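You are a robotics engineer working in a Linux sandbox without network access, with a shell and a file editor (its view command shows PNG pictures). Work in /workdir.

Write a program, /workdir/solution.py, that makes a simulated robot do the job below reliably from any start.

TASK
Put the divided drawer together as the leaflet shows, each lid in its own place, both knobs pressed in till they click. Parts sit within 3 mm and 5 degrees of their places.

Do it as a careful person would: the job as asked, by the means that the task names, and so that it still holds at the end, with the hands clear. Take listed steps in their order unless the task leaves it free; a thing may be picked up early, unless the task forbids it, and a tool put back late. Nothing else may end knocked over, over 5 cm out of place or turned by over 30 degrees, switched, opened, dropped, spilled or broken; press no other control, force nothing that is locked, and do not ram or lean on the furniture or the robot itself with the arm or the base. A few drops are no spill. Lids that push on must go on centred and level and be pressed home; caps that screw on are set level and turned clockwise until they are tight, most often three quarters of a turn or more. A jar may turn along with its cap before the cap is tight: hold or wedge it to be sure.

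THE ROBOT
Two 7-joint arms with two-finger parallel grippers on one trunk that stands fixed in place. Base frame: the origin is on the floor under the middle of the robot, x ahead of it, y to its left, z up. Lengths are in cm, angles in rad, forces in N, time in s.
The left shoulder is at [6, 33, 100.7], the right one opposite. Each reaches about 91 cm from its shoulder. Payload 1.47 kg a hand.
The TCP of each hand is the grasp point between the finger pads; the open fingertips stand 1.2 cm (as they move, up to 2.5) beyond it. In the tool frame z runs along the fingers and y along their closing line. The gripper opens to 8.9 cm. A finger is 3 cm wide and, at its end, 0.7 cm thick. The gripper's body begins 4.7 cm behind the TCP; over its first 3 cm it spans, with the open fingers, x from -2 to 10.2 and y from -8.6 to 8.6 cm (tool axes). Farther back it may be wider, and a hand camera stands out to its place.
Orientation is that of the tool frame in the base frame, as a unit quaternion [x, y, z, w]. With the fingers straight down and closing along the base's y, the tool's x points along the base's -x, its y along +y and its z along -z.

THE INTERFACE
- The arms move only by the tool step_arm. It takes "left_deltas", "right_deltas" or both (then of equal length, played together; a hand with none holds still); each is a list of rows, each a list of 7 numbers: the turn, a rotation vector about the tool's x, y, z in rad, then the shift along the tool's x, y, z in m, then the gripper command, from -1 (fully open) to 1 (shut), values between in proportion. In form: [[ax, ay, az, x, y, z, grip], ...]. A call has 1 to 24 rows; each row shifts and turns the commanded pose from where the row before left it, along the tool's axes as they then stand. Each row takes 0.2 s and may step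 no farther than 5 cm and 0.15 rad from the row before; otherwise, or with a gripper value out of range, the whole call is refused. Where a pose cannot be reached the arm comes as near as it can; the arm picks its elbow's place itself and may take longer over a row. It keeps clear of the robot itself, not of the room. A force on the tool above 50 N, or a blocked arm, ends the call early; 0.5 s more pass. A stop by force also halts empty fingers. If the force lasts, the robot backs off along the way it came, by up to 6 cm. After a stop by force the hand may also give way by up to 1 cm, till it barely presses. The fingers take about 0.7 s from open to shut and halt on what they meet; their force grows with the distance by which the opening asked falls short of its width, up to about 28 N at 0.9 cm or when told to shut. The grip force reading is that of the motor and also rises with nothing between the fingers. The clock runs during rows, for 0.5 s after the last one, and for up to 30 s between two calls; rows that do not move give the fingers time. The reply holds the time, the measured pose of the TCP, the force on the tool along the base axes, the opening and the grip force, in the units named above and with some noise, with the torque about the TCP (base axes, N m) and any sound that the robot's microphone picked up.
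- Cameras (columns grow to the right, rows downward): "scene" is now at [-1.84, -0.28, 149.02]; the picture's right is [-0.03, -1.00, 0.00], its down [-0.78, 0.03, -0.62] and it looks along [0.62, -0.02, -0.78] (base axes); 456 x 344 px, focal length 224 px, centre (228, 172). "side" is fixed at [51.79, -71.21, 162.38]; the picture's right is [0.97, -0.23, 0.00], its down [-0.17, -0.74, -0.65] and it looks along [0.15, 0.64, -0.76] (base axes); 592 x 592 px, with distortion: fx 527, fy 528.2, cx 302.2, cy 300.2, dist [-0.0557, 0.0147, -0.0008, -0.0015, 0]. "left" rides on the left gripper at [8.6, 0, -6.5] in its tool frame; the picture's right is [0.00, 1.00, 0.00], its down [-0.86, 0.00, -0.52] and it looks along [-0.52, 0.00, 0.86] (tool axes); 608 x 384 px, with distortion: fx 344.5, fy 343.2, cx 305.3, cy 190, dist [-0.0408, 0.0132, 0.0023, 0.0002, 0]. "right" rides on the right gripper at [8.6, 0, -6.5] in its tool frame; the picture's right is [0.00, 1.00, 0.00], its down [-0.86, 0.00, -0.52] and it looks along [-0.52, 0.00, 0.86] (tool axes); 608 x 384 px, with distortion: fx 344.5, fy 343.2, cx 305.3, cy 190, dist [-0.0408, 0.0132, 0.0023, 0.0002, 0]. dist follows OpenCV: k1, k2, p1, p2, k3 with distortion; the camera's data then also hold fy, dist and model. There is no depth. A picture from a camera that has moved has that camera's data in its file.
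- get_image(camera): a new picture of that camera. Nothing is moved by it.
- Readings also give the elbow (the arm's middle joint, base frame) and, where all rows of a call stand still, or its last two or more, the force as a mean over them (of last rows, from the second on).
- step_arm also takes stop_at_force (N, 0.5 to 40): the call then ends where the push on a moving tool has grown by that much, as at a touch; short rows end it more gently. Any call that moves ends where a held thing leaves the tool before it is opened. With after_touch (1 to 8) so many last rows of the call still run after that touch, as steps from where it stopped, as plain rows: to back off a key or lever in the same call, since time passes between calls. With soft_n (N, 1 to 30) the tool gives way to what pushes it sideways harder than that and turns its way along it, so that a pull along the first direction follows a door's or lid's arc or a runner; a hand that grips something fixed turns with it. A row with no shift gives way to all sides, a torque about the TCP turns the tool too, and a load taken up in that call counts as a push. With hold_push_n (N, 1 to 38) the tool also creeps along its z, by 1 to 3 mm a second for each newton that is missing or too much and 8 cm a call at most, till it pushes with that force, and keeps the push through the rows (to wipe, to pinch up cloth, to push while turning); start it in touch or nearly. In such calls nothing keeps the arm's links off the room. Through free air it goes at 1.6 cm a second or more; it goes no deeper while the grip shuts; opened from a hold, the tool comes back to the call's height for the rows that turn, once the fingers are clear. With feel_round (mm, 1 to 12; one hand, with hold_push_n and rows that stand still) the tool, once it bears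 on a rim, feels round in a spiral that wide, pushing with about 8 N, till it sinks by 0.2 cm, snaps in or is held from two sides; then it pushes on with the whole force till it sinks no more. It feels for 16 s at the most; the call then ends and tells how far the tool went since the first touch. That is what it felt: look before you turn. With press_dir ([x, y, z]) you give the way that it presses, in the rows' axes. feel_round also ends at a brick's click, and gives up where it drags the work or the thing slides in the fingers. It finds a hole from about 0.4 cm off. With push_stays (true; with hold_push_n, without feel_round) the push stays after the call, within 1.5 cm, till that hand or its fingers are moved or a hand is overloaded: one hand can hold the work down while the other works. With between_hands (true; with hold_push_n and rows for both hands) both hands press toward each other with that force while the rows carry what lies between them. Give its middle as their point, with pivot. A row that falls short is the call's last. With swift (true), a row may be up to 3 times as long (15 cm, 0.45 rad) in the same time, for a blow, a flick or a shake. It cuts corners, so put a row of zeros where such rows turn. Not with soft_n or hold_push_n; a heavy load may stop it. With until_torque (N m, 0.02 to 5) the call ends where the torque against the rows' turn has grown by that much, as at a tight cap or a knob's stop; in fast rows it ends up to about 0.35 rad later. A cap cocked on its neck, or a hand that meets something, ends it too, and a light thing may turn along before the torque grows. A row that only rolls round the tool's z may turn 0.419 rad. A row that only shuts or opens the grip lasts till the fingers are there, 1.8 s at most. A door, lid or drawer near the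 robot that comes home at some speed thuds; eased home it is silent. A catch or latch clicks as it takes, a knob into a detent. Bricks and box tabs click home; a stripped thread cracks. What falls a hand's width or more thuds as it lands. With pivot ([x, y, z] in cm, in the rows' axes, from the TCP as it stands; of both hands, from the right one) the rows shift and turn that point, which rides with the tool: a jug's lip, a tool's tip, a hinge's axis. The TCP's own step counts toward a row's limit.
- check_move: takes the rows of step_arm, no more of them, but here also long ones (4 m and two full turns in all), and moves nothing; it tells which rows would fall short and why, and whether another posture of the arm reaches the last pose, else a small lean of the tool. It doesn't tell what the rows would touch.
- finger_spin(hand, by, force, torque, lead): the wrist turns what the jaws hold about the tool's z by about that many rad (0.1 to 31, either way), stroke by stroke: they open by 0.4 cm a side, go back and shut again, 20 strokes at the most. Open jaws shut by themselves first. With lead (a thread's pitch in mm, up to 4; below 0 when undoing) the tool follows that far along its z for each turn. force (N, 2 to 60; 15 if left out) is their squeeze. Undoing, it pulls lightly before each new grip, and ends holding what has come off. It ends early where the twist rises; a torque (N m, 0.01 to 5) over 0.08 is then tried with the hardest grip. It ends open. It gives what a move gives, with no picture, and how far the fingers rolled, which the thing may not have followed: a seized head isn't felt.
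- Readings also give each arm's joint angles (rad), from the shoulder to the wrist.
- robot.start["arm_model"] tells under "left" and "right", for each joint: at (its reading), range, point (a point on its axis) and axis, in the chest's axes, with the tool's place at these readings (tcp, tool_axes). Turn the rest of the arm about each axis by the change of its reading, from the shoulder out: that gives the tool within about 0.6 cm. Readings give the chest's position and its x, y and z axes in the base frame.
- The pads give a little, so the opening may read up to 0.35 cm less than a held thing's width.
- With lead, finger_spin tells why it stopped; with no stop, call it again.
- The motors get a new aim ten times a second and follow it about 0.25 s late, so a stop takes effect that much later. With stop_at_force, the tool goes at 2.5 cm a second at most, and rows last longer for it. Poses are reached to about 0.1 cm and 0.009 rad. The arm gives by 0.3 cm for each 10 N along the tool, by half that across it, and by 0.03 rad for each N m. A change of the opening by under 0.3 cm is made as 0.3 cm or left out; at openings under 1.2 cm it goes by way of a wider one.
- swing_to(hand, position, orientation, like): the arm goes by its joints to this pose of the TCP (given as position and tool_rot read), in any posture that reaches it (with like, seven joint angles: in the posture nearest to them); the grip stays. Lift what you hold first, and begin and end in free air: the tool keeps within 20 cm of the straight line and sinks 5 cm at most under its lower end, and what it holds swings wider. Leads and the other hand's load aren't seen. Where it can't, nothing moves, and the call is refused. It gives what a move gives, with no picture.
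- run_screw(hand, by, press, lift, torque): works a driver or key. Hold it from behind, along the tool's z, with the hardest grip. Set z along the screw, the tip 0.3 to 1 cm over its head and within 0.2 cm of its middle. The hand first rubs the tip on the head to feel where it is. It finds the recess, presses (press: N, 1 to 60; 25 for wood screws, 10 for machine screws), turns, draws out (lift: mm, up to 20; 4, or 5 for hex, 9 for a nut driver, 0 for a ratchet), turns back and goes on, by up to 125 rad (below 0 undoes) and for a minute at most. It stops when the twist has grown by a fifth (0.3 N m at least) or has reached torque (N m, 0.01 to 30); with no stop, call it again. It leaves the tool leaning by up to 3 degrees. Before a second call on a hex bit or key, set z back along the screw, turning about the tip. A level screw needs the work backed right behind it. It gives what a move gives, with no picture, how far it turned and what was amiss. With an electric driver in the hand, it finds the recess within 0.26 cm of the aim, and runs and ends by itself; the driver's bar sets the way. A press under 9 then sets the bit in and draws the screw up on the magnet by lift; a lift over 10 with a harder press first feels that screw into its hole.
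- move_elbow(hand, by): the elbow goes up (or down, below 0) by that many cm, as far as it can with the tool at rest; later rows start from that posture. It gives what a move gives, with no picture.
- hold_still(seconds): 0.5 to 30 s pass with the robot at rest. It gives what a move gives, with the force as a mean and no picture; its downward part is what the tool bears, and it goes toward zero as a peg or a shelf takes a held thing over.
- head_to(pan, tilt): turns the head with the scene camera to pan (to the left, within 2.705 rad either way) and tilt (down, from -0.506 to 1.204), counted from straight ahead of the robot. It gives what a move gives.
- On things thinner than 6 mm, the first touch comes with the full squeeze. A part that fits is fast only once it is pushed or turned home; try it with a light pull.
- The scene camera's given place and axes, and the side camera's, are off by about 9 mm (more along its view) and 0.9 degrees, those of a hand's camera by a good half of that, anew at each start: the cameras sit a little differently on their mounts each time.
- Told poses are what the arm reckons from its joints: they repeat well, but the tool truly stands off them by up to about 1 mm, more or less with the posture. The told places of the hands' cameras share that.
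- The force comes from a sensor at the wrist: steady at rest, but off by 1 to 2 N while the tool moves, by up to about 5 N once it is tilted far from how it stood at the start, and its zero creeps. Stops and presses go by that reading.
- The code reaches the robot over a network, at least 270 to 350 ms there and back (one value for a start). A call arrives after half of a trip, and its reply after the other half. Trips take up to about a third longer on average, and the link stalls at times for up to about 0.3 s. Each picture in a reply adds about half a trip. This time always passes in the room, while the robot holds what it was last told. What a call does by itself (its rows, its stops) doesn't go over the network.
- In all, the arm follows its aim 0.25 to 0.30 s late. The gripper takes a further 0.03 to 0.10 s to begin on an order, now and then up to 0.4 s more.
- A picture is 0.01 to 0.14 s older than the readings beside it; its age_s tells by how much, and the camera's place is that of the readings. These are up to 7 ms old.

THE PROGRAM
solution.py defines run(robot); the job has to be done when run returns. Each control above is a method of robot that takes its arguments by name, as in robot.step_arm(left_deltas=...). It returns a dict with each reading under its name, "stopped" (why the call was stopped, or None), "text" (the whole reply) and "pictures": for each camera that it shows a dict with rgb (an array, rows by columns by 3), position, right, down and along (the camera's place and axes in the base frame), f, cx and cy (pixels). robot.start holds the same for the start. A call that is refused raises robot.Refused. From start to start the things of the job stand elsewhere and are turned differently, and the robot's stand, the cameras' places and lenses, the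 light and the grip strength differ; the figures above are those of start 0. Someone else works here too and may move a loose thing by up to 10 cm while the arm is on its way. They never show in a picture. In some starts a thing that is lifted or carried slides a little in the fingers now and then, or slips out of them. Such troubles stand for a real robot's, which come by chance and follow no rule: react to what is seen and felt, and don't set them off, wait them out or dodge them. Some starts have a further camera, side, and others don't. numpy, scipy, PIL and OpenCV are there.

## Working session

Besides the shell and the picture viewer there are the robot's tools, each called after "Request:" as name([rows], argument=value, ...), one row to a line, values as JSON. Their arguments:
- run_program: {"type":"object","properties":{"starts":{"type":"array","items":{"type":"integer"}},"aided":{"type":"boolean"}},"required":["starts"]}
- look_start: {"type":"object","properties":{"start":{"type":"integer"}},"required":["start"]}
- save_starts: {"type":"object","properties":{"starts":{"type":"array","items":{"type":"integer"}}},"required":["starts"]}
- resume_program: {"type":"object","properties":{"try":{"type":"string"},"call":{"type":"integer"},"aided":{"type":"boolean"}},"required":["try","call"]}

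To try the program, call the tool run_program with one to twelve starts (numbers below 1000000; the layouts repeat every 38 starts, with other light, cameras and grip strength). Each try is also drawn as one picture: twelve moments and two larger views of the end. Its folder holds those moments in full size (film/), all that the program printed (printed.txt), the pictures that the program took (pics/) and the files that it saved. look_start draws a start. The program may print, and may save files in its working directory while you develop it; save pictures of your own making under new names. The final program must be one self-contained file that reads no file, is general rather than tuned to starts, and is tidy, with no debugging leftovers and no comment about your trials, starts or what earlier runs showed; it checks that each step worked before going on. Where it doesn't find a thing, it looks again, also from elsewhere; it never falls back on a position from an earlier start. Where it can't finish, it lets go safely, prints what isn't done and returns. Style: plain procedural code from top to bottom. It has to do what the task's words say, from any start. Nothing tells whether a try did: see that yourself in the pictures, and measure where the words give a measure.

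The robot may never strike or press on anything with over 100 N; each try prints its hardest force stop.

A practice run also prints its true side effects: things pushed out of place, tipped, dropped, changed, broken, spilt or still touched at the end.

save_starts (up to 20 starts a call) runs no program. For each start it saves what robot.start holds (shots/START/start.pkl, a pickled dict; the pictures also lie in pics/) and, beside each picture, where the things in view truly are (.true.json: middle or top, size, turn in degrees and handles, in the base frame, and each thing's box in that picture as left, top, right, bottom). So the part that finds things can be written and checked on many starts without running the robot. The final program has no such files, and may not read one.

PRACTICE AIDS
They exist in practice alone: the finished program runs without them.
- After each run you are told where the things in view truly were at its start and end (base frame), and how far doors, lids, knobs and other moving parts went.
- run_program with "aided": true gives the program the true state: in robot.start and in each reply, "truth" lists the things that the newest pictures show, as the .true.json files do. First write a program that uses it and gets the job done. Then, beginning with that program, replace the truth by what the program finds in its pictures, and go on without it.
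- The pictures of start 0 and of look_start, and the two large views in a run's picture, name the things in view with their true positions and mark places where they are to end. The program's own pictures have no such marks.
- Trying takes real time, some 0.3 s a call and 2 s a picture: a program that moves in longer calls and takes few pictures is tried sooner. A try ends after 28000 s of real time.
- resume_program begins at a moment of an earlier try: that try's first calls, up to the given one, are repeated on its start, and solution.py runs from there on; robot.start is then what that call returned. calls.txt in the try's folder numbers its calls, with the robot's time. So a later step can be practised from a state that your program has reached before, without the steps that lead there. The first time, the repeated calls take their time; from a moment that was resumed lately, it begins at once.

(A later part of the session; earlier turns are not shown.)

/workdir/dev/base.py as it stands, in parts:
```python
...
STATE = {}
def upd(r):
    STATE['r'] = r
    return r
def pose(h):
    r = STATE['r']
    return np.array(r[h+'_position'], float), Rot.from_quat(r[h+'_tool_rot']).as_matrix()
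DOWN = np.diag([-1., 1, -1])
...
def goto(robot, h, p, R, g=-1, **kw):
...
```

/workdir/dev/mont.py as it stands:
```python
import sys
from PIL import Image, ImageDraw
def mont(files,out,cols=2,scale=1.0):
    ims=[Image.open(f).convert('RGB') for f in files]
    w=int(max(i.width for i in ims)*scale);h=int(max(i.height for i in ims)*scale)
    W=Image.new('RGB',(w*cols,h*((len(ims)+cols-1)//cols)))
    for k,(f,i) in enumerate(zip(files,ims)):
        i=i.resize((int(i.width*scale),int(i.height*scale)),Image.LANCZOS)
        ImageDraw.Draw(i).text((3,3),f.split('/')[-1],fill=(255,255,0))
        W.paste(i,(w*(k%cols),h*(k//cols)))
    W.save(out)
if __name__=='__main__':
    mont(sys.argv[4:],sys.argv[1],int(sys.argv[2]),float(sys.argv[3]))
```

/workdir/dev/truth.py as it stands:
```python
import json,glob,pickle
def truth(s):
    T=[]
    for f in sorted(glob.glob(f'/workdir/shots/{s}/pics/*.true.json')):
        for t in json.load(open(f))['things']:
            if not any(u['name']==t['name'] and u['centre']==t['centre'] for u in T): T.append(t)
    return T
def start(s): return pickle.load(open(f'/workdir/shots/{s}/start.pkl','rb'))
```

View /workdir/v/c.png

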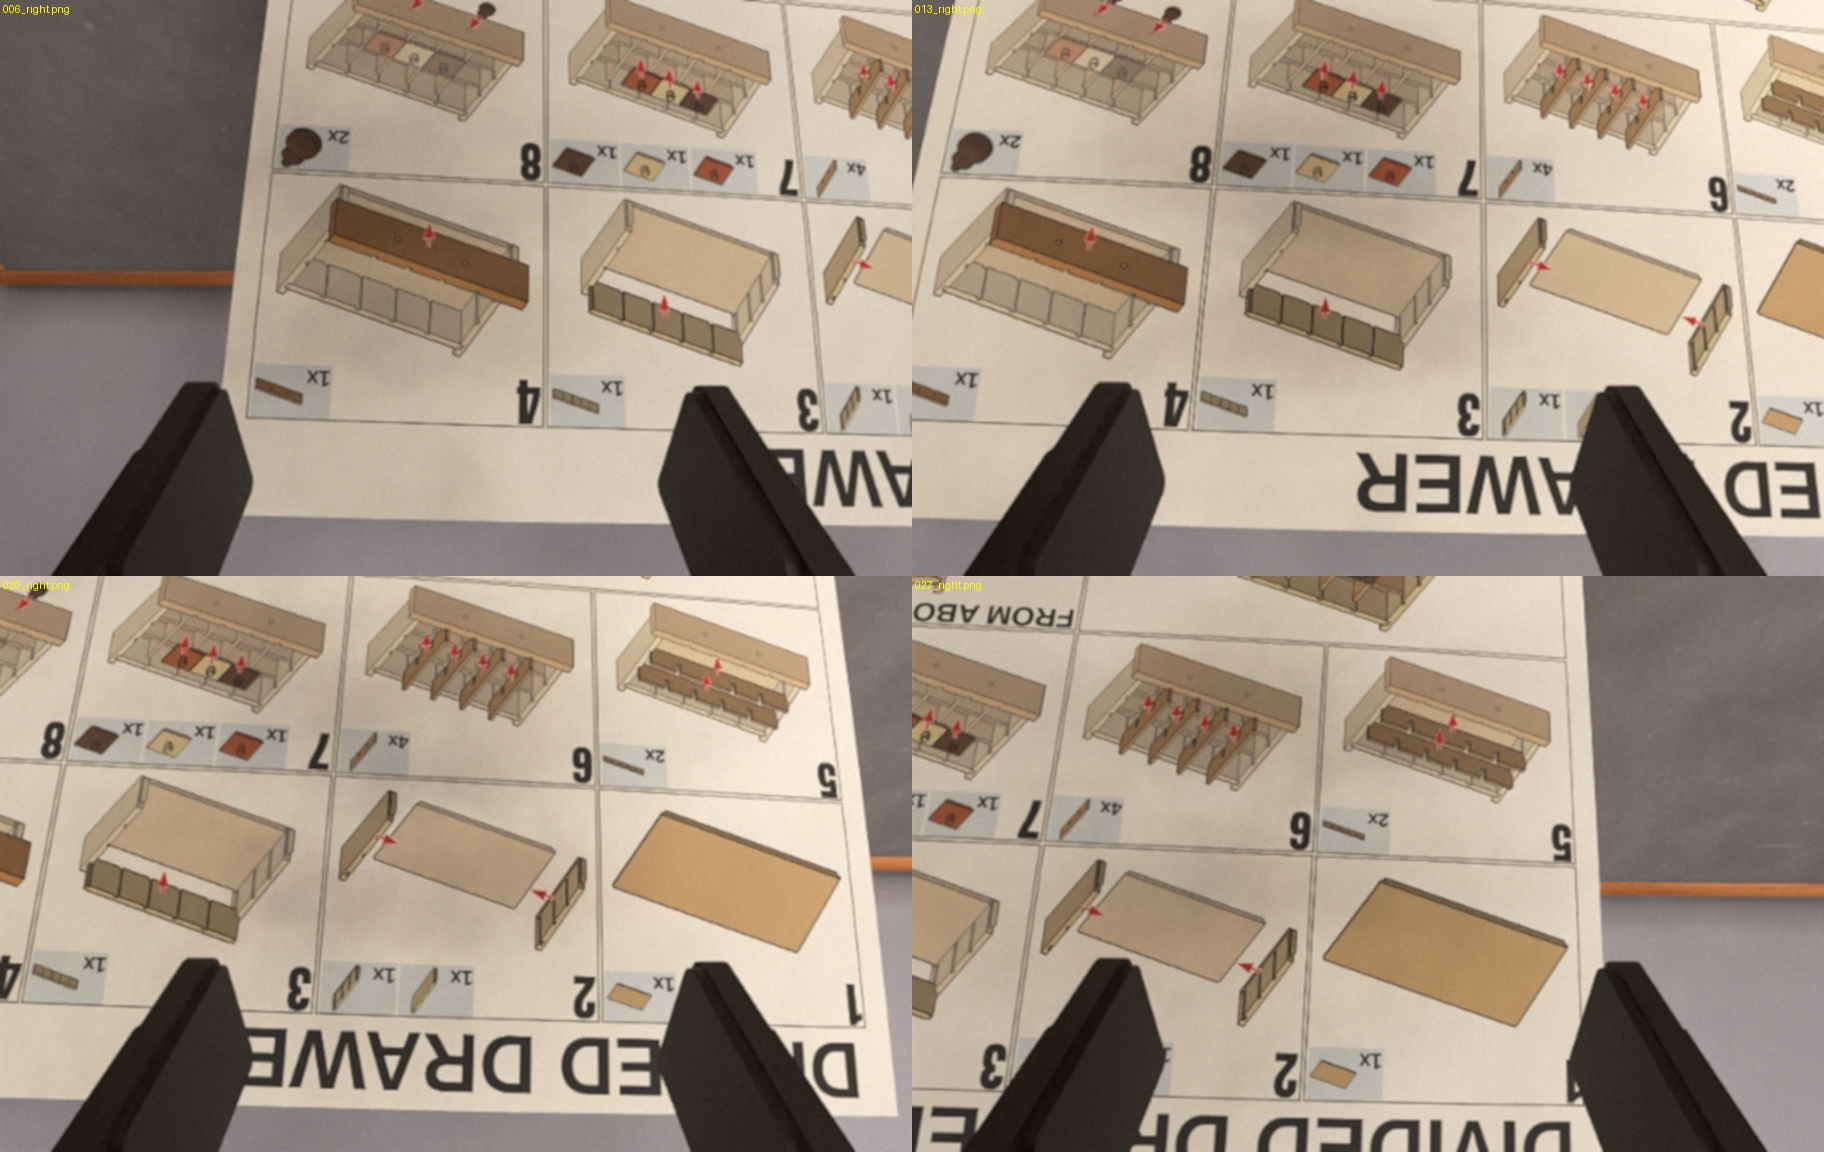

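View /workdir/v/b.png

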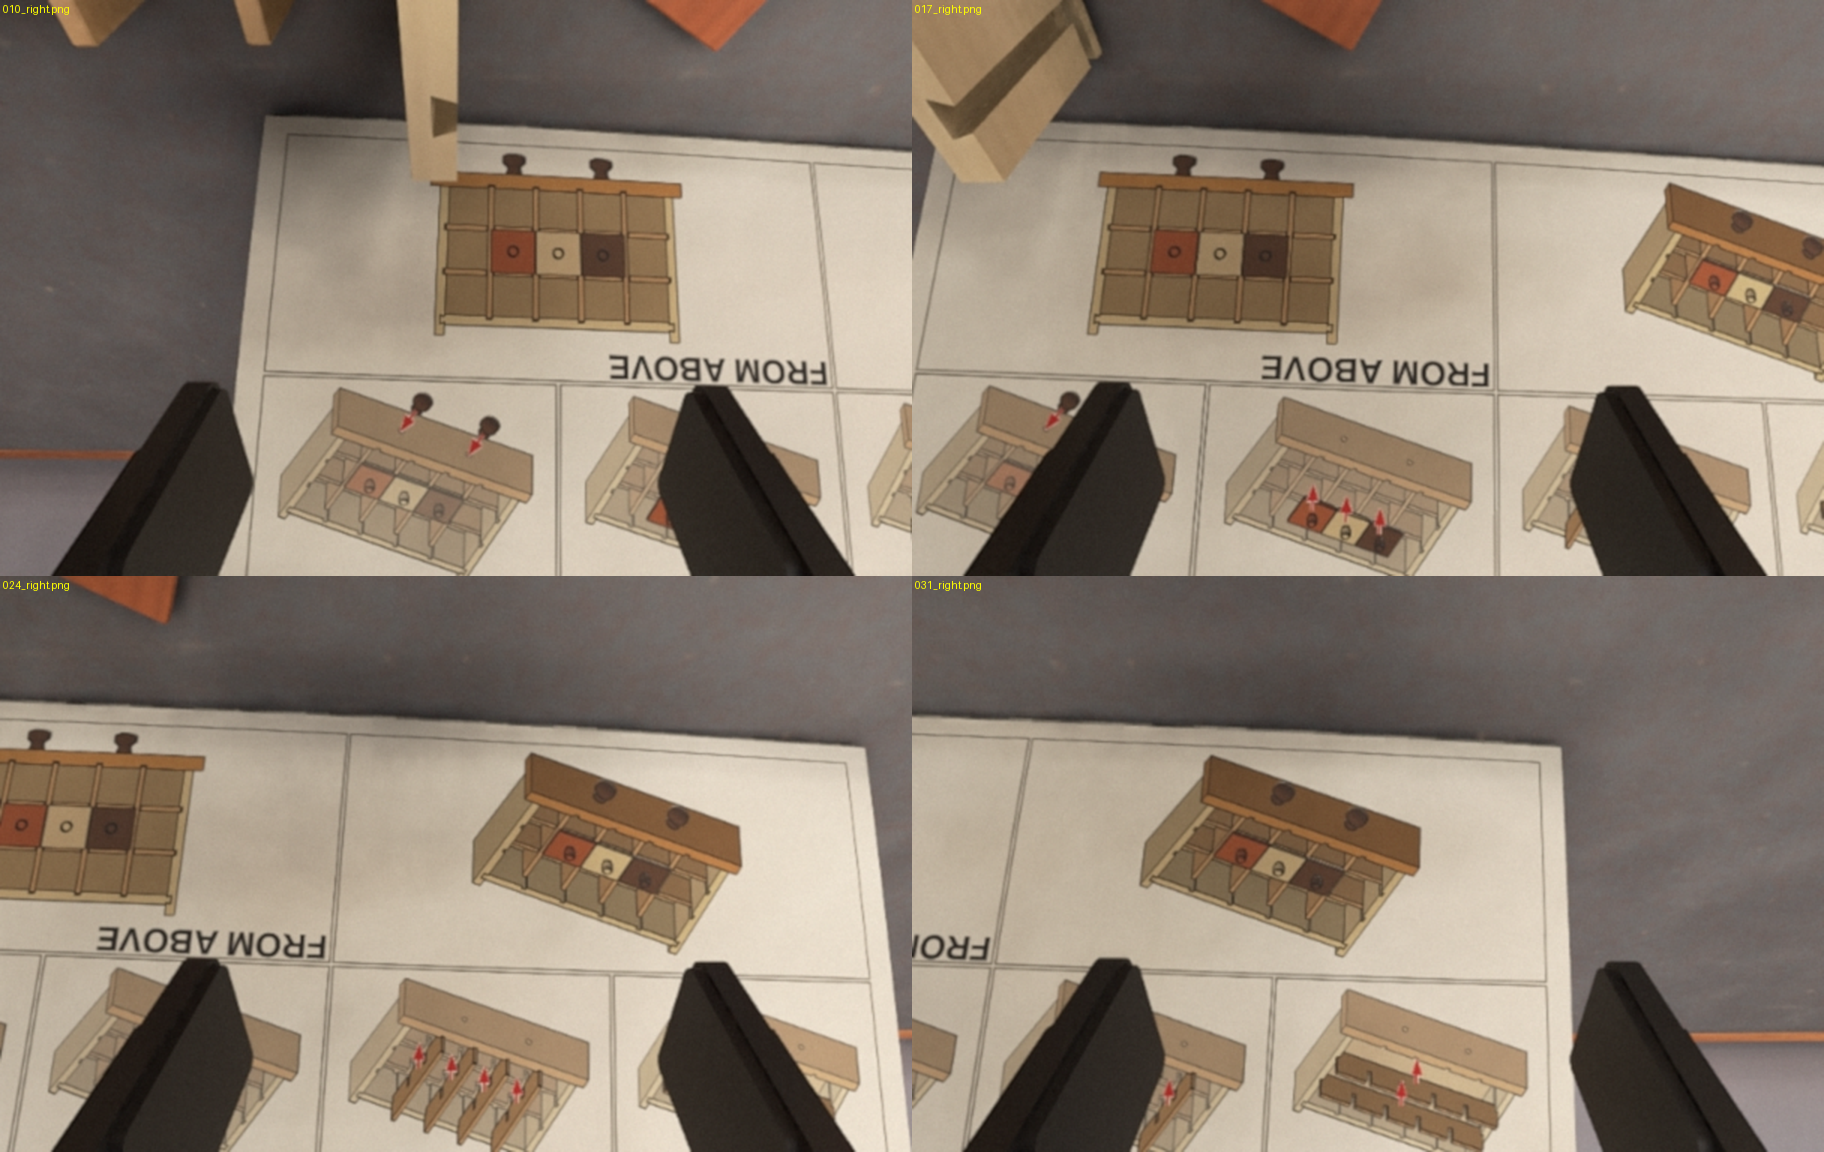

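```bash
cd /workdir/runs/004_start20/pics; python3 /workdir/dev/mont.py /workdir/v/a.png 2 1.5 035_right.png 038_right.png 040_right.png 043_right.png 045_right.png 048_right.png;  python3 /workdir/dev/mont.py /workdir/v/b.png 2 1.5 052_left.png 054_left.png 057_left.png 062_left.png
```

```text
(no output)
```

View /workdir/v/a.png

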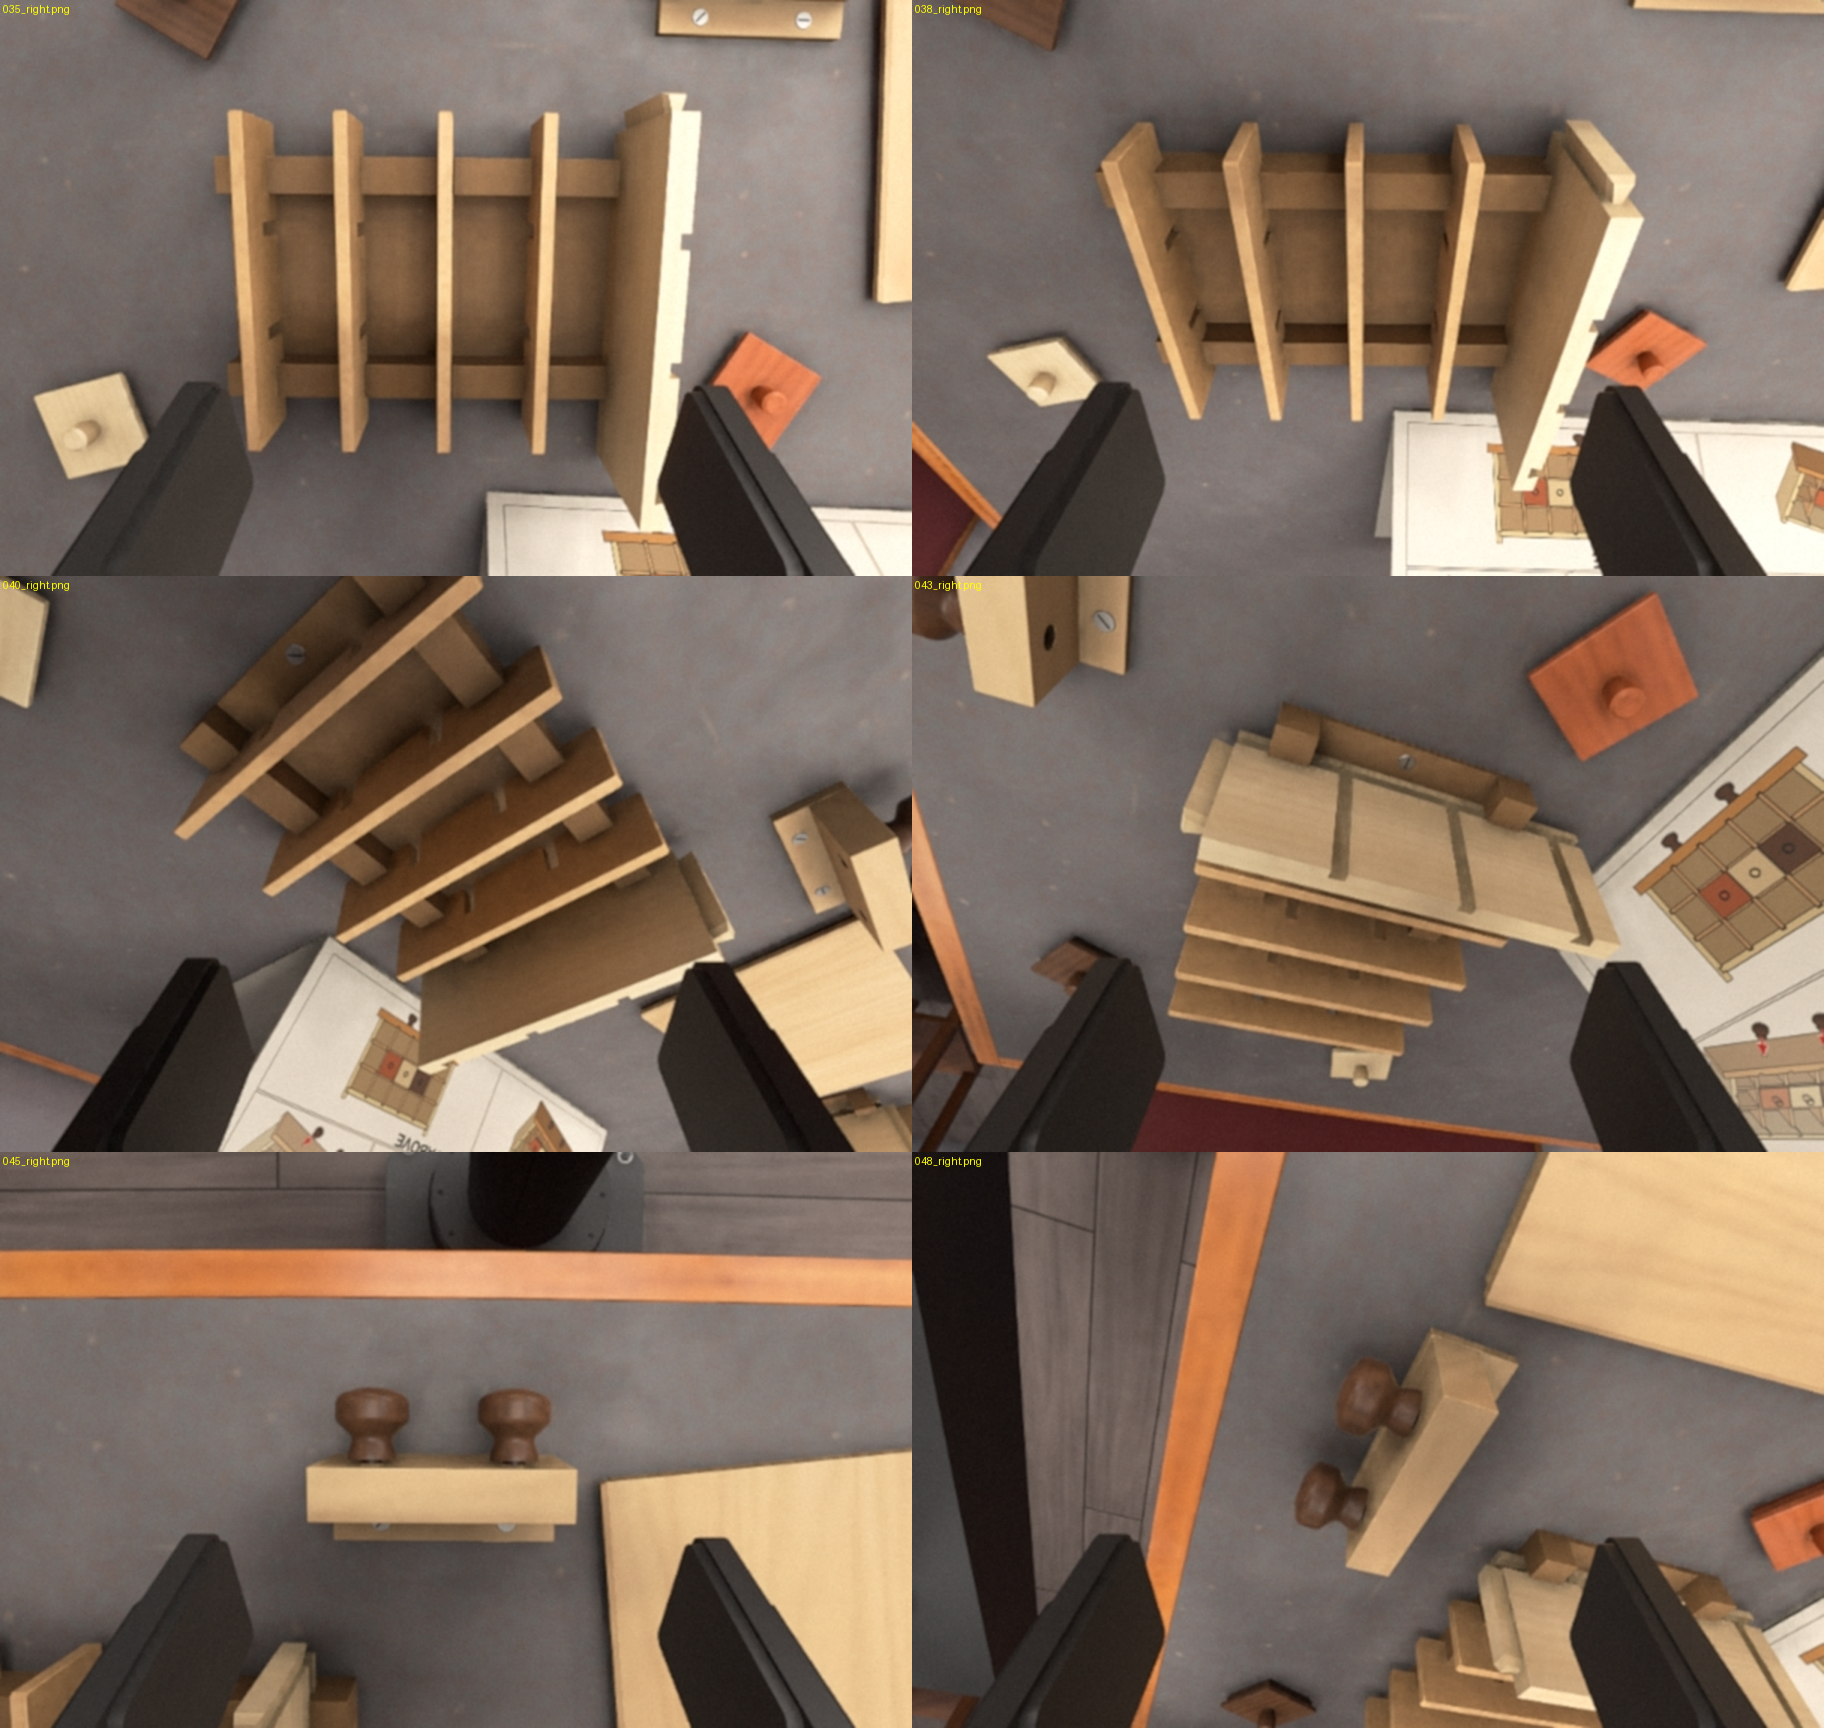

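View /workdir/v/b.png

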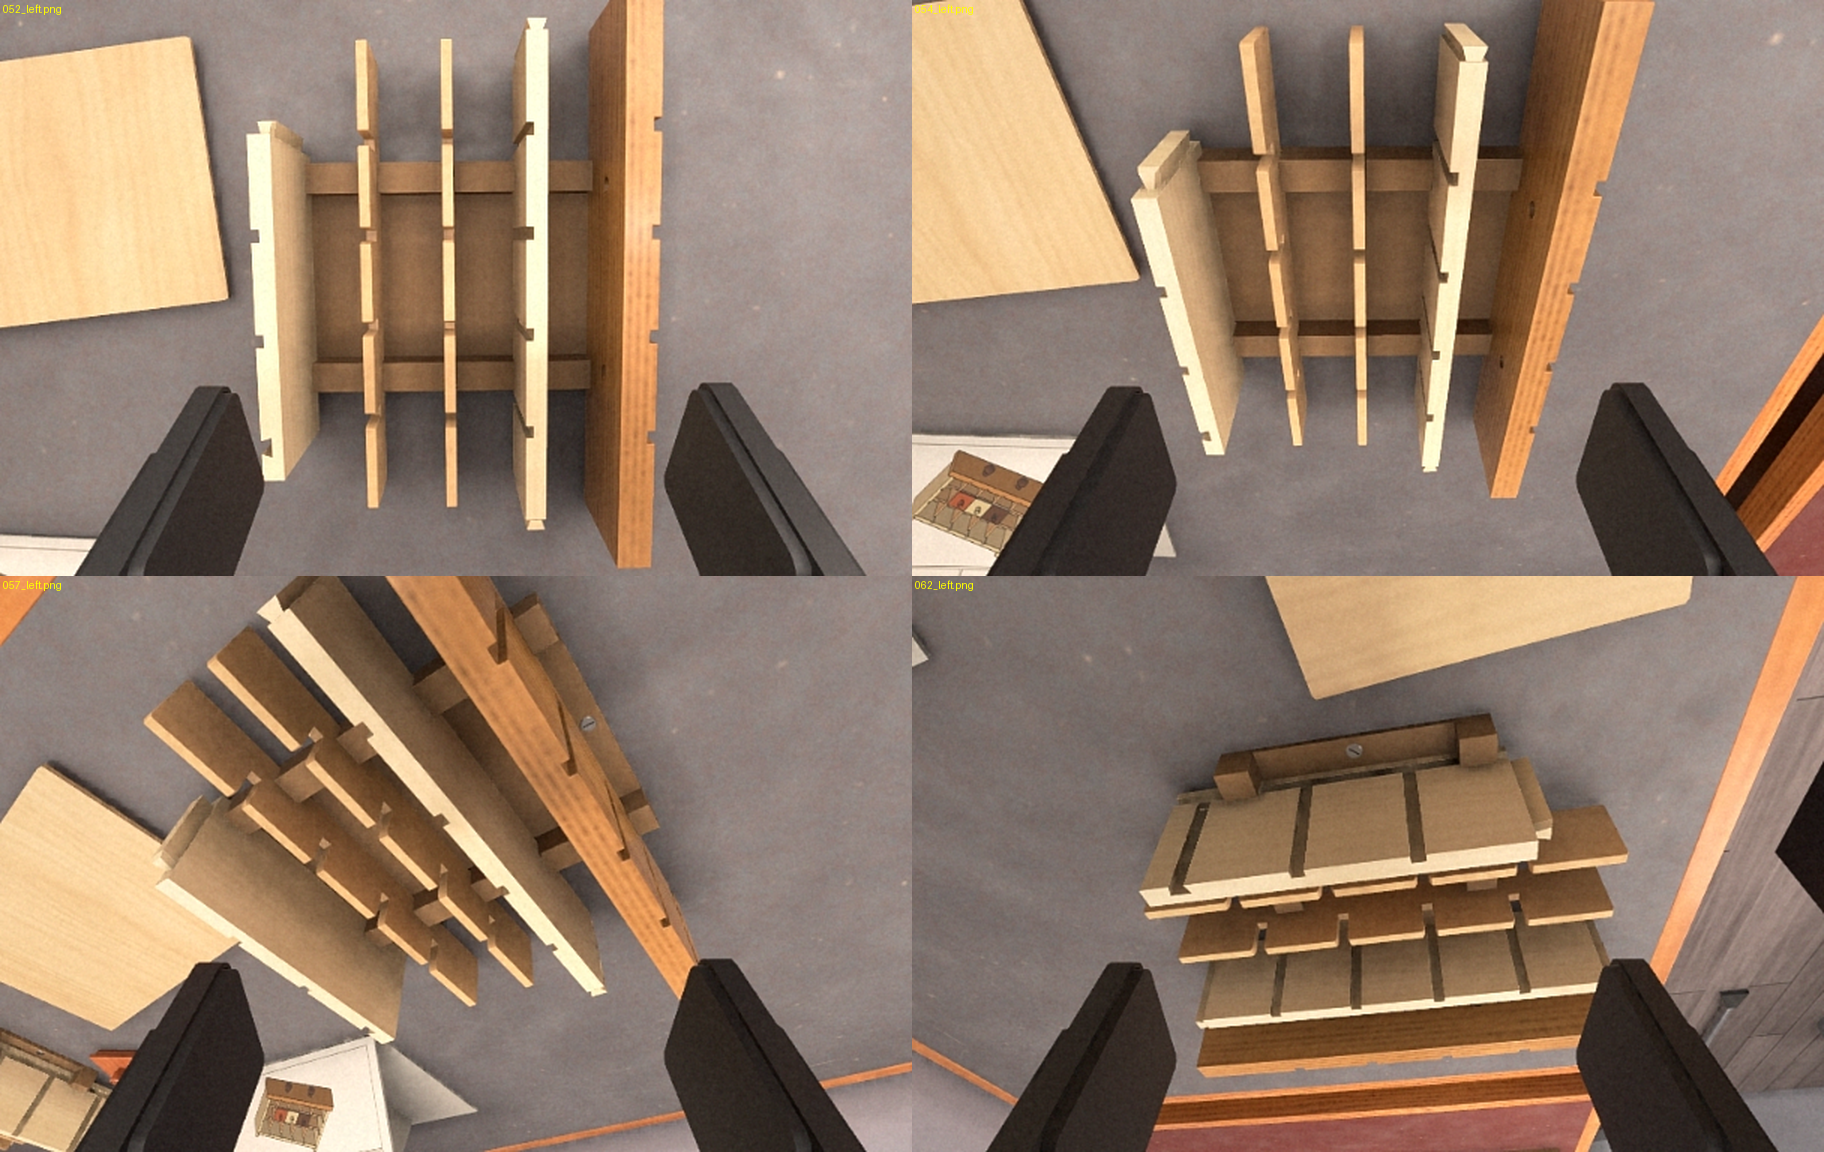

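```bash
cd /workdir; cat > dev/kin.py <<'E'
import numpy as np
from scipy.spatial.transform import Rotation as Rot
def rot(v):
    v = np.asarray(v, float); a = np.linalg.norm(v)
    if a < 1e-12: return np.eye(3)
    x, y, z = v / a
    K = np.array([[0, -z, y], [z, 0, -x], [-y, x, 0]])
    return np.eye(3) + np.sin(a) * K + (1 - np.cos(a)) * K @ K
def rotvec(R): return Rot.from_matrix(R).as_rotvec()
class Kin:
    def __init__(s, start, h):
        m = start['arm_model'][h]
        C = np.array(start['chest axes']).T; c = np.array(start['chest position'])
        s.at = np.array(m['at']); s.rng = np.array(m['range'])
        s.P = np.array(m['point']) @ C.T + c; s.A = np.array(m['axis']) @ C.T
        s.A /= np.linalg.norm(s.A, axis=1)[:, None]
        s.tcp = C @ m['tcp'] + c; s.R = C @ np.array(m['tool_axes']).T
    def fk(s, q):
        R = np.eye(3); t = np.zeros(3); P = []; A = []
        for i in range(7):
            P.append(R @ s.P[i] + t); A.append(R @ s.A[i])
            Q = rot(s.A[i] * (q[i] - s.at[i]))
            t = t + R @ (s.P[i] - Q @ s.P[i]); R = R @ Q
        return R @ s.tcp + t, R @ s.R, np.array(P), np.array(A)
    def ik(s, p, R, q0, pref=None, n=60):
        q = np.array(q0, float); pref = q.copy() if pref is None else pref
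        for k in range(n):
            x, Rq, P, A = s.fk(q)
            e = np.r_[p - x, 30 * rotvec(R @ Rq.T)]
            J = np.r_[np.cross(A, x - P).T, 30 * A.T]
            Ji = J.T @ np.linalg.inv(J @ J.T + 1.0 * np.eye(6))
            dq = Ji @ e
            if k < n - 15: dq = dq + 0.2 * (np.eye(7) - Ji @ J) @ ((pref - q) * [0, 0, 1, 0, 0, 0, 0])
            dq *= min(1, 0.3 / (np.abs(dq).max() + 1e-9))
            q = np.clip(q + dq, s.rng[:, 0] + 0.03, s.rng[:, 1] - 0.03)
        return q, np.linalg.norm(e)
E
python3 -c "
import sys; sys.path.insert(0,'dev')
from truth import *; from kin import *
np.set_printoptions(precision=3,suppress=True,linewidth=150)
for s in (0,20):
  for h in ('left','right'):
    k=Kin(start(s),h); x,R,P,A=k.fk(np.zeros(7)); print(h,x,R.tolist() and R.ravel()); print(np.c_[P,A])
k=Kin(start(20),'right'); print(k.fk([0.885, 0.841, -0.347, 1.007, 0.058, 1.061, -2.482])[0], k.fk([2.442, -1.677, -1.309, 2.058, -1.066, 1.918, -1.642])[0])
"
cat > dev/x2.py <<'E'
def run(robot):
    upd(robot.start)
    np.set_printoptions(precision=4, suppress=True, linewidth=170)
    goto(robot, 'left', [35, 45, 105], DOWN)
    F = np.diag([1., -1, -1])
    r = upd(robot.swing_to(hand='right', position=[55, -15, 95], orientation=list(Rot.from_matrix(F).as_quat()), like=[0.5, 0.3, -0.2, 1.7, 0, 1.2, 0.3]))
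    print(r['text'])
    def show(tag):
        r = STATE['r']
        p, R = pose('right')
        print(tag, r['time_s'], p, Rot.from_matrix(R @ F.T).as_rotvec(), r['right_joint angles'], r['right_ft_force'])
    def st(rows, **kw):
        upd(robot.step_arm(right_deltas=rows, **kw))
    show('swing')
    for i in range(3):
        st([[0]*6+[-1]]); show('zero')
    upd(robot.hold_still(seconds=2)); show('hold')
    for i in range(6):
        st([[0,0,0,0.0002,0,0,-1]]); show('x+0.02')
    for i in range(6):
        st([[0,0,0,-0.0002,0,0,-1]]); show('x-0.02')
    for i in range(6):
        st([[0,0,0,0,0.0002,0,-1]]); show('y+0.02')
    for i in range(6):
        st([[0,0,0.002,0,0,0,-1]]); show('rz+0.002')
    for i in range(6):
        st([[0,0,-0.002,0,0,0,-1]]); show('rz-0.002')
    for i in range(3):
        st([[0,0,0,0,0,0.01,-1]]*4); show('down4')
        st([[0]*6+[-1]]); show('zero')
        st([[0,0,0,0,0,-0.01,-1]]*4); show('up4')
        upd(robot.hold_still(seconds=1)); show('hold')
    r = robot.get_image(camera='right'); print(r['text']); print({k: v for k, v in r['pictures']['right'].items() if k != 'rgb'}); print(list(r))
    print(robot.check_move(right_deltas=[[0,0,0,0.4,0,0,-1]]))
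    print([a for a in dir(robot) if not a.startswith('_')])
    for g in (-0.5, 0, 0.5, 0.7, 0.9, 1):
        st([[0]*6+[g]]); print(g, STATE['r']['right_gripper_width'], STATE['r']['right_grasp_force'], STATE['r']['time_s']); show('grip')
        robot.get_image(camera='right')
E
cat dev/base.py dev/x2.py > solution.py
```

```text
left [ -4.112  33.004 188.919] [-1. -0. -0.  0. -1.  0. -0.  0.  1.]
[[  5.987  33.009 100.68    0.      0.     -1.   ]
 [  5.987  33.009 100.68    0.      1.      0.   ]
 [  5.987  33.01  129.981   0.     -0.     -1.   ]
 [ 11.237  33.012 129.984   0.      1.     -0.   ]
 [  3.491  33.012 164.24    0.     -0.     -1.   ]
 [  3.491  33.012 164.24    0.      1.     -0.   ]
 [ -4.107  33.009 173.939   0.     -0.     -1.   ]]
right [ -4.12  -32.982 188.919] [-1. -0.  0.  0. -1.  0.  0.  0.  1.]
[[  5.973 -32.991 100.68    0.      0.      1.   ]
 [  5.973 -32.991 100.68    0.      1.      0.   ]
 [  5.974 -32.992 129.975   0.     -0.      1.   ]
 [ 11.222 -32.996 129.979   0.      1.     -0.   ]
 [  3.473 -32.983 164.232   0.      0.      1.   ]
 [  3.473 -32.983 164.232   0.      1.     -0.   ]
 [ -4.128 -32.983 173.939   0.      0.      1.   ]]
left [ -4.1    33.016 188.936] [-1. -0. -0.  0. -1.  0. -0.  0.  1.]
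[[  5.997  33.009 100.7     0.      0.     -1.   ]
 [  5.997  33.009 100.7     0.      1.      0.   ]
 [  5.995  33.007 129.997   0.     -0.     -1.   ]
 [ 11.245  33.01  130.005   0.      1.     -0.   ]
 [  3.499  33.009 164.257   0.      0.     -1.   ]
 [  3.499  33.009 164.257   0.      1.      0.   ]
 [ -4.101  33.01  173.956   0.     -0.     -1.   ]]
right [ -4.112 -33.001 188.921] [-1. -0.  0.  0. -1. -0.  0. -0.  1.]
[[  5.983 -32.991 100.7     0.      0.      1.   ]
 [  5.983 -32.991 100.7     0.      1.      0.   ]
 [  5.986 -32.994 130.004   0.     -0.      1.   ]
 [ 11.231 -32.995 129.996   0.      1.      0.   ]
 [  3.48  -32.997 164.244   0.     -0.      1.   ]
 [  3.48  -32.997 164.244   0.      1.      0.   ]
 [ -4.117 -32.998 173.941   0.     -0.      1.   ]]
[65.105 11.041 94.369] [ 36.052 -10.011  86.281]
```

Request:
run_program(starts=[20])

```text
start 20: the program ran to its end; ended at 76 s after 62 calls; force stops 0; side effects: none; picture: runs/005_start20/film.png
truly, at the start (base frame, cm): drawer bottom middle [41.6, 9.8, 74.5], turned 96.0 degrees; left drawer side middle [47.7, 28.5, 78.1], turned -90.0 degrees; right drawer side middle [50.7, -16.5, 78.1], turned -90.0 degrees; drawer back middle [47.0, 42.0, 77.6], turned 0.0 degrees; oak drawer front middle [47.0, 47.0, 78.1], turned 0.0 degrees; long divider middle [47.0, 37.5, 76.6], turned 0.0 degrees; long divider middle [47.0, 33.0, 76.6], turned 0.0 degrees; short divider middle [50.0, -21.0, 76.6], turned 0.0 degrees; short divider middle [50.0, -25.5, 76.6], turned 0.0 degrees; short divider middle [50.0, -30.0, 76.6], turned 0.0 degrees; short divider middle [50.0, -34.5, 76.6], turned 0.0 degrees; walnut lid middle [35.8, -38.1, 75.3], turned 59.0 degrees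; maple lid middle [58.4, -44.8, 75.3], turned -165.0 degrees; cherry lid middle [56.1, -8.4, 75.3], turned 150.0 degrees; walnut knob middle [33.1, -7.9, 76.9], turned -90.0 degrees; walnut knob middle [33.1, -13.1, 76.9], turned -90.0 degrees
truly, at the end (base frame, cm): drawer bottom middle [41.6, 9.8, 74.5], turned 96.0 degrees; left drawer side middle [47.7, 28.5, 78.1], turned -90.0 degrees; right drawer side middle [50.7, -16.5, 78.1], turned -90.0 degrees; drawer back middle [47.0, 42.0, 77.6], turned 0.0 degrees; oak drawer front middle [47.0, 47.0, 78.1], turned 0.0 degrees; long divider middle [47.0, 37.5, 76.6], turned 0.0 degrees; long divider middle [47.0, 33.0, 76.6], turned 0.0 degrees; short divider middle [50.0, -21.0, 76.6], turned 0.0 degrees; short divider middle [50.0, -25.5, 76.6], turned 0.0 degrees; short divider middle [50.0, -30.0, 76.6], turned 0.0 degrees; short divider middle [50.0, -34.5, 76.6], turned 0.0 degrees; walnut lid middle [35.8, -38.1, 75.3], turned 59.0 degrees; maple lid middle [58.4, -44.8, 75.3], turned -165.0 degrees; cherry lid middle [56.1, -8.4, 75.3], turned 150.0 degrees; walnut knob middle [33.1, -7.9, 76.9], turned -90.0 degrees; walnut knob middle [33.1, -13.1, 76.9], turned -90.0 degrees
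159, 1.862, 0.031, 1.093, 0.326] [-0.1, 0.2, -0.1]
down4 53.3 [ 54.97 -15.14  91.04] [0. 0. 0.] [0.494, 0.227, -0.154, 1.927, 0.04, 0.99, 0.321] [-0.3, 0.0, -0.1]
zero 54.4 [ 54.98 -15.14  90.94] [0. 0. 0.] [0.494, 0.229, -0.154, 1.93, 0.04, 0.986, 0.321] [-0.1, 0.1, -0.3]
up4 56.1 [ 55.04 -15.16  95.04] [ 0.    -0.002  0.   ] [0.492, 0.187, -0.154, 1.862, 0.031, 1.093, 0.326] [-0.4, 0.3, -0.2]
hold 57.9 [ 55.02 -15.16  95.  ] [0. 0. 0.] [0.492, 0.188, -0.154, 1.862, 0.031, 1.093, 0.326] [-0.4, 0.2, -0.2]
down4 59.6 [ 54.99 -15.14  90.95] [-0.002  0.     0.   ] [0.487, 0.229, -0.147, 1.929, 0.038, 0.988, 0.323] [-0.5, 0.1, -0.1]
zero 60.8 [ 54.99 -15.14  90.98] [0. 0. 0.] [0.487, 0.229, -0.147, 1.929, 0.038, 0.988, 0.323] [-0.4, 0.2, -0.1]
up4 62.4 [ 54.96 -15.18  94.94] [-0.002  0.     0.   ] [0.485, 0.187, -0.147, 1.866, 0.03, 1.091, 0.328] [-0.5, 0.1, -0.6]
hold 64.3 [ 54.99 -15.18  94.99] [0. 0. 0.] [0.485, 0.187, -0.147, 1.864, 0.03, 1.093, 0.328] [-0.3, 0.0, -0.2]
taken
{'position': array([ 63.59, -15.13, 101.65]), 'right': array([ 0.0004, -1.    ,  0.0019]), 'down': array([-0.8559,  0.0007,  0.5171]), 'along': array([-0.5171, -0.0018, -0.8559]), 'f': 344.5, 'cx': 305.3, 'cy': 190.0, 'fy': 343.2, 'dist': array([-0.0408,  0.0132,  0.0023,  0.0002,  0.    ]), 'model': 'radial', 'age_s': 0.05}
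['stopped', 'text', 'taken', 'pictures']
{'stopped': None, 'text': 'right hand would fall short: row 1 (row 1: the arm is stretched; short by 21.7 cm and 0.0 rad; no clear posture reaches the last pose from here)', 'right hand would fall short': 'row 1 (row 1: the arm is stretched; short by 21.7 cm and 0.0 rad; no clear posture reaches the last pose from here)', 'pictures': {}}
['Refused', 'start']
-0.5 6.67 0.0 66.6
grip 66.6 [ 54.99 -15.18  94.98] [0. 0. 0.] [0.485, 0.187, -0.147, 1.864, 0.03, 1.093, 0.328] [-0.2, 0.1, -0.4]
0 4.41 0.0 68.5
grip 68.5 [ 54.99 -15.18  94.98] [0. 0. 0.] [0.485, 0.187, -0.147, 1.864, 0.03, 1.093, 0.328] [-0.4, 0.0, -0.4]
0.5 2.18 0.1 70.4
grip 70.4 [ 54.99 -15.18  94.99] [0. 0. 0.] [0.485, 0.187, -0.147, 1.862, 0.03, 1.093, 0.328] [-0.4, -0.1, -0.2]
0.7 1.29 0.1 72.2
grip 72.2 [ 54.99 -15.18  94.99] [0. 0. 0.] [0.485, 0.187, -0.147, 1.862, 0.03, 1.093, 0.328] [-0.3, -0.1, -0.2]
0.9 0.39 0.1 74.0
grip 74.0 [ 54.99 -15.18  94.98] [0. 0. 0.] [0.485, 0.187, -0.147, 1.864, 0.03, 1.093, 0.328] [-0.4, 0.1, -0.2]
1 0.0 22.2 75.8
grip 75.8 [ 54.99 -15.18  94.98] [0. 0. 0.] [0.485, 0.187, -0.147, 1.864, 0.03, 1.093, 0.328] [-0.3, -0.1, -0.3]
```

```bash
cd /workdir; sed -n 23,62p runs/005_start20/printed.txt | cut -c1-150
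```

```text
zero 7.6 [ 55.01 -14.98  95.01] [0. 0. 0.] [0.506, 0.19, -0.166, 1.861, 0.033, 1.094, 0.328] [0.0, 0.0, -0.1]
zero 8.7 [ 55.01 -14.98  95.01] [0. 0. 0.] [0.506, 0.19, -0.166, 1.861, 0.033, 1.094, 0.328] [0.0, 0.0, 0.1]
zero 9.8 [ 55.01 -14.98  95.01] [0. 0. 0.] [0.506, 0.19, -0.166, 1.861, 0.033, 1.094, 0.328] [-0.1, -0.1, 0.0]
hold 12.7 [ 55.01 -14.98  95.01] [0. 0. 0.] [0.506, 0.19, -0.166, 1.861, 0.033, 1.094, 0.328] [-0.1, 0.1, 0.0]
x+0.02 13.8 [ 55.01 -14.98  95.01] [0. 0. 0.] [0.506, 0.19, -0.166, 1.861, 0.033, 1.094, 0.328] [0.0, 0.0, 0.0]
x+0.02 14.9 [ 55.01 -14.98  95.01] [0. 0. 0.] [0.506, 0.19, -0.166, 1.861, 0.033, 1.094, 0.328] [-0.2, 0.0, -0.1]
x+0.02 15.9 [ 55.01 -14.98  95.01] [0. 0. 0.] [0.506, 0.19, -0.166, 1.861, 0.033, 1.094, 0.328] [-0.2, 0.1, 0.0]
x+0.02 17.0 [ 55.11 -14.99  95.02] [0. 0. 0.] [0.506, 0.194, -0.166, 1.855, 0.035, 1.096, 0.326] [-0.1, 0.3, 0.0]
x+0.02 18.1 [ 55.11 -14.99  95.02] [0. 0. 0.] [0.506, 0.192, -0.166, 1.855, 0.035, 1.096, 0.326] [-0.2, 0.2, -0.1]
x+0.02 19.2 [ 55.11 -14.98  95.02] [0. 0. 0.] [0.506, 0.192, -0.166, 1.855, 0.035, 1.096, 0.326] [-0.3, 0.2, 0.0]
x-0.02 20.4 [ 55.11 -14.99  95.02] [0. 0. 0.] [0.506, 0.192, -0.166, 1.855, 0.035, 1.096, 0.326] [-0.2, 0.2, 0.0]
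x-0.02 21.4 [ 55.11 -14.99  95.02] [0. 0. 0.] [0.506, 0.192, -0.166, 1.855, 0.035, 1.096, 0.326] [-0.2, 0.1, 0.0]
x-0.02 22.6 [ 55.11 -14.98  95.02] [0. 0. 0.] [0.506, 0.192, -0.166, 1.855, 0.035, 1.096, 0.326] [-0.1, 0.0, -0.2]
x-0.02 23.6 [ 55.01 -14.97  95.03] [ 0.    -0.002  0.   ] [0.506, 0.19, -0.166, 1.861, 0.033, 1.094, 0.328] [-0.1, 0.3, -0.3]
x-0.02 24.7 [ 55.01 -14.98  95.03] [0. 0. 0.] [0.506, 0.19, -0.166, 1.859, 0.033, 1.094, 0.328] [-0.2, 0.1, -0.2]
x-0.02 25.8 [ 55.01 -14.98  95.03] [0. 0. 0.] [0.506, 0.19, -0.166, 1.859, 0.033, 1.094, 0.328] [-0.1, 0.1, -0.1]
y+0.02 26.9 [ 55.01 -14.98  95.03] [0. 0. 0.] [0.506, 0.19, -0.166, 1.859, 0.033, 1.094, 0.328] [0.0, 0.0, -0.2]
y+0.02 28.0 [ 55.01 -14.98  95.03] [0. 0. 0.] [0.506, 0.19, -0.166, 1.861, 0.033, 1.094, 0.328] [0.0, 0.0, -0.2]
y+0.02 29.0 [ 55.03 -15.09  95.01] [0. 0. 0.] [0.506, 0.188, -0.168, 1.861, 0.033, 1.094, 0.326] [-0.1, 0.0, -0.2]
y+0.02 30.1 [ 55.02 -15.05  95.  ] [0. 0. 0.] [0.506, 0.188, -0.166, 1.861, 0.033, 1.094, 0.326] [-0.1, 0.0, -0.1]
y+0.02 31.2 [ 55.02 -15.05  95.  ] [0. 0. 0.] [0.506, 0.188, -0.166, 1.861, 0.033, 1.094, 0.326] [0.1, 0.1, -0.3]
y+0.02 32.2 [ 54.99 -15.16  95.  ] [0. 0. 0.] [0.504, 0.188, -0.168, 1.862, 0.033, 1.094, 0.325] [0.2, 0.0, -0.2]
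rz+0.002 33.3 [ 54.98 -15.12  94.99] [0. 0. 0.] [0.506, 0.188, -0.168, 1.862, 0.033, 1.094, 0.326] [0.1, 0.0, -0.3]
rz+0.002 34.4 [ 54.98 -15.12  94.99] [0. 0. 0.] [0.506, 0.188, -0.168, 1.862, 0.033, 1.094, 0.326] [0.0, 0.2, -0.3]
rz+0.002 35.5 [ 54.98 -15.12  94.99] [ 0.     0.    -0.008] [0.506, 0.188, -0.168, 1.862, 0.033, 1.094, 0.335] [-0.1, 0.2, -0.3]
rz+0.002 36.5 [ 54.98 -15.12  94.99] [ 0.     0.    -0.008] [0.506, 0.188, -0.168, 1.862, 0.033, 1.094, 0.335] [-0.2, 0.1, -0.2]
rz+0.002 37.6 [ 54.98 -15.12  94.99] [ 0.     0.    -0.008] [0.506, 0.188, -0.168, 1.862, 0.033, 1.094, 0.335] [-0.2, 0.3, -0.5]
rz+0.002 38.7 [ 54.98 -15.12  94.99] [ 0.     0.    -0.008] [0.506, 0.188, -0.168, 1.862, 0.033, 1.094, 0.335] [0.0, 0.2, -0.3]
rz-0.002 39.8 [ 54.98 -15.12  94.99] [ 0.     0.    -0.008] [0.506, 0.188, -0.168, 1.862, 0.033, 1.094, 0.335] [-0.1, 0.3, -0.5]
rz-0.002 40.9 [ 54.98 -15.12  94.99] [ 0.     0.    -0.008] [0.506, 0.188, -0.168, 1.862, 0.033, 1.094, 0.335] [0.0, 0.2, -0.4]
rz-0.002 42.0 [ 54.98 -15.12  94.99] [ 0.     0.    -0.008] [0.506, 0.188, -0.168, 1.862, 0.033, 1.094, 0.335] [0.0, 0.4, -0.3]
rz-0.002 43.1 [ 54.98 -15.12  94.99] [ 0.     0.    -0.008] [0.506, 0.188, -0.168, 1.862, 0.033, 1.094, 0.335] [-0.1, 0.2, -0.3]
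rz-0.002 44.2 [ 54.98 -15.11  94.99] [0. 0. 0.] [0.504, 0.188, -0.166, 1.862, 0.033, 1.094, 0.326] [-0.1, 0.2, -0.2]
rz-0.002 45.3 [ 54.98 -15.11  94.99] [0. 0. 0.] [0.504, 0.188, -0.166, 1.862, 0.033, 1.094, 0.326] [0.0, 0.2, -0.2]
down4 47.0 [ 55.01 -15.1   90.98] [0. 0. 0.] [0.499, 0.23, -0.161, 1.927, 0.044, 0.988, 0.319] [-0.3, 0.0, -0.1]
zero 48.1 [ 55.02 -15.1   91.  ] [ 0.    -0.002  0.   ] [0.501, 0.23, -0.161, 1.927, 0.042, 0.988, 0.319] [-0.3, 0.0, -0.1]
up4 49.8 [ 55.   -15.12  95.01] [ 0.    -0.002  0.   ] [0.499, 0.187, -0.159, 1.864, 0.031, 1.093, 0.326] [-0.3, 0.1, -0.1]
hold 51.6 [ 55.   -15.12  95.01] [0. 0. 0.] [0.499, 0.187, -0.159, 1.862, 0.031, 1.093, 0.326] [-0.1, 0.2, -0.1]
down4 53.3 [ 54.97 -15.14  91.04] [0. 0. 0.] [0.494, 0.227, -0.154, 1.927, 0.04, 0.99, 0.321] [-0.3, 0.0, -0.1]
zero 54.4 [ 54.98 -15.14  90.94] [0. 0. 0.] [0.494, 0.229, -0.154, 1.93, 0.04, 0.986, 0.321] [-0.1, 0.1, -0.3]
```

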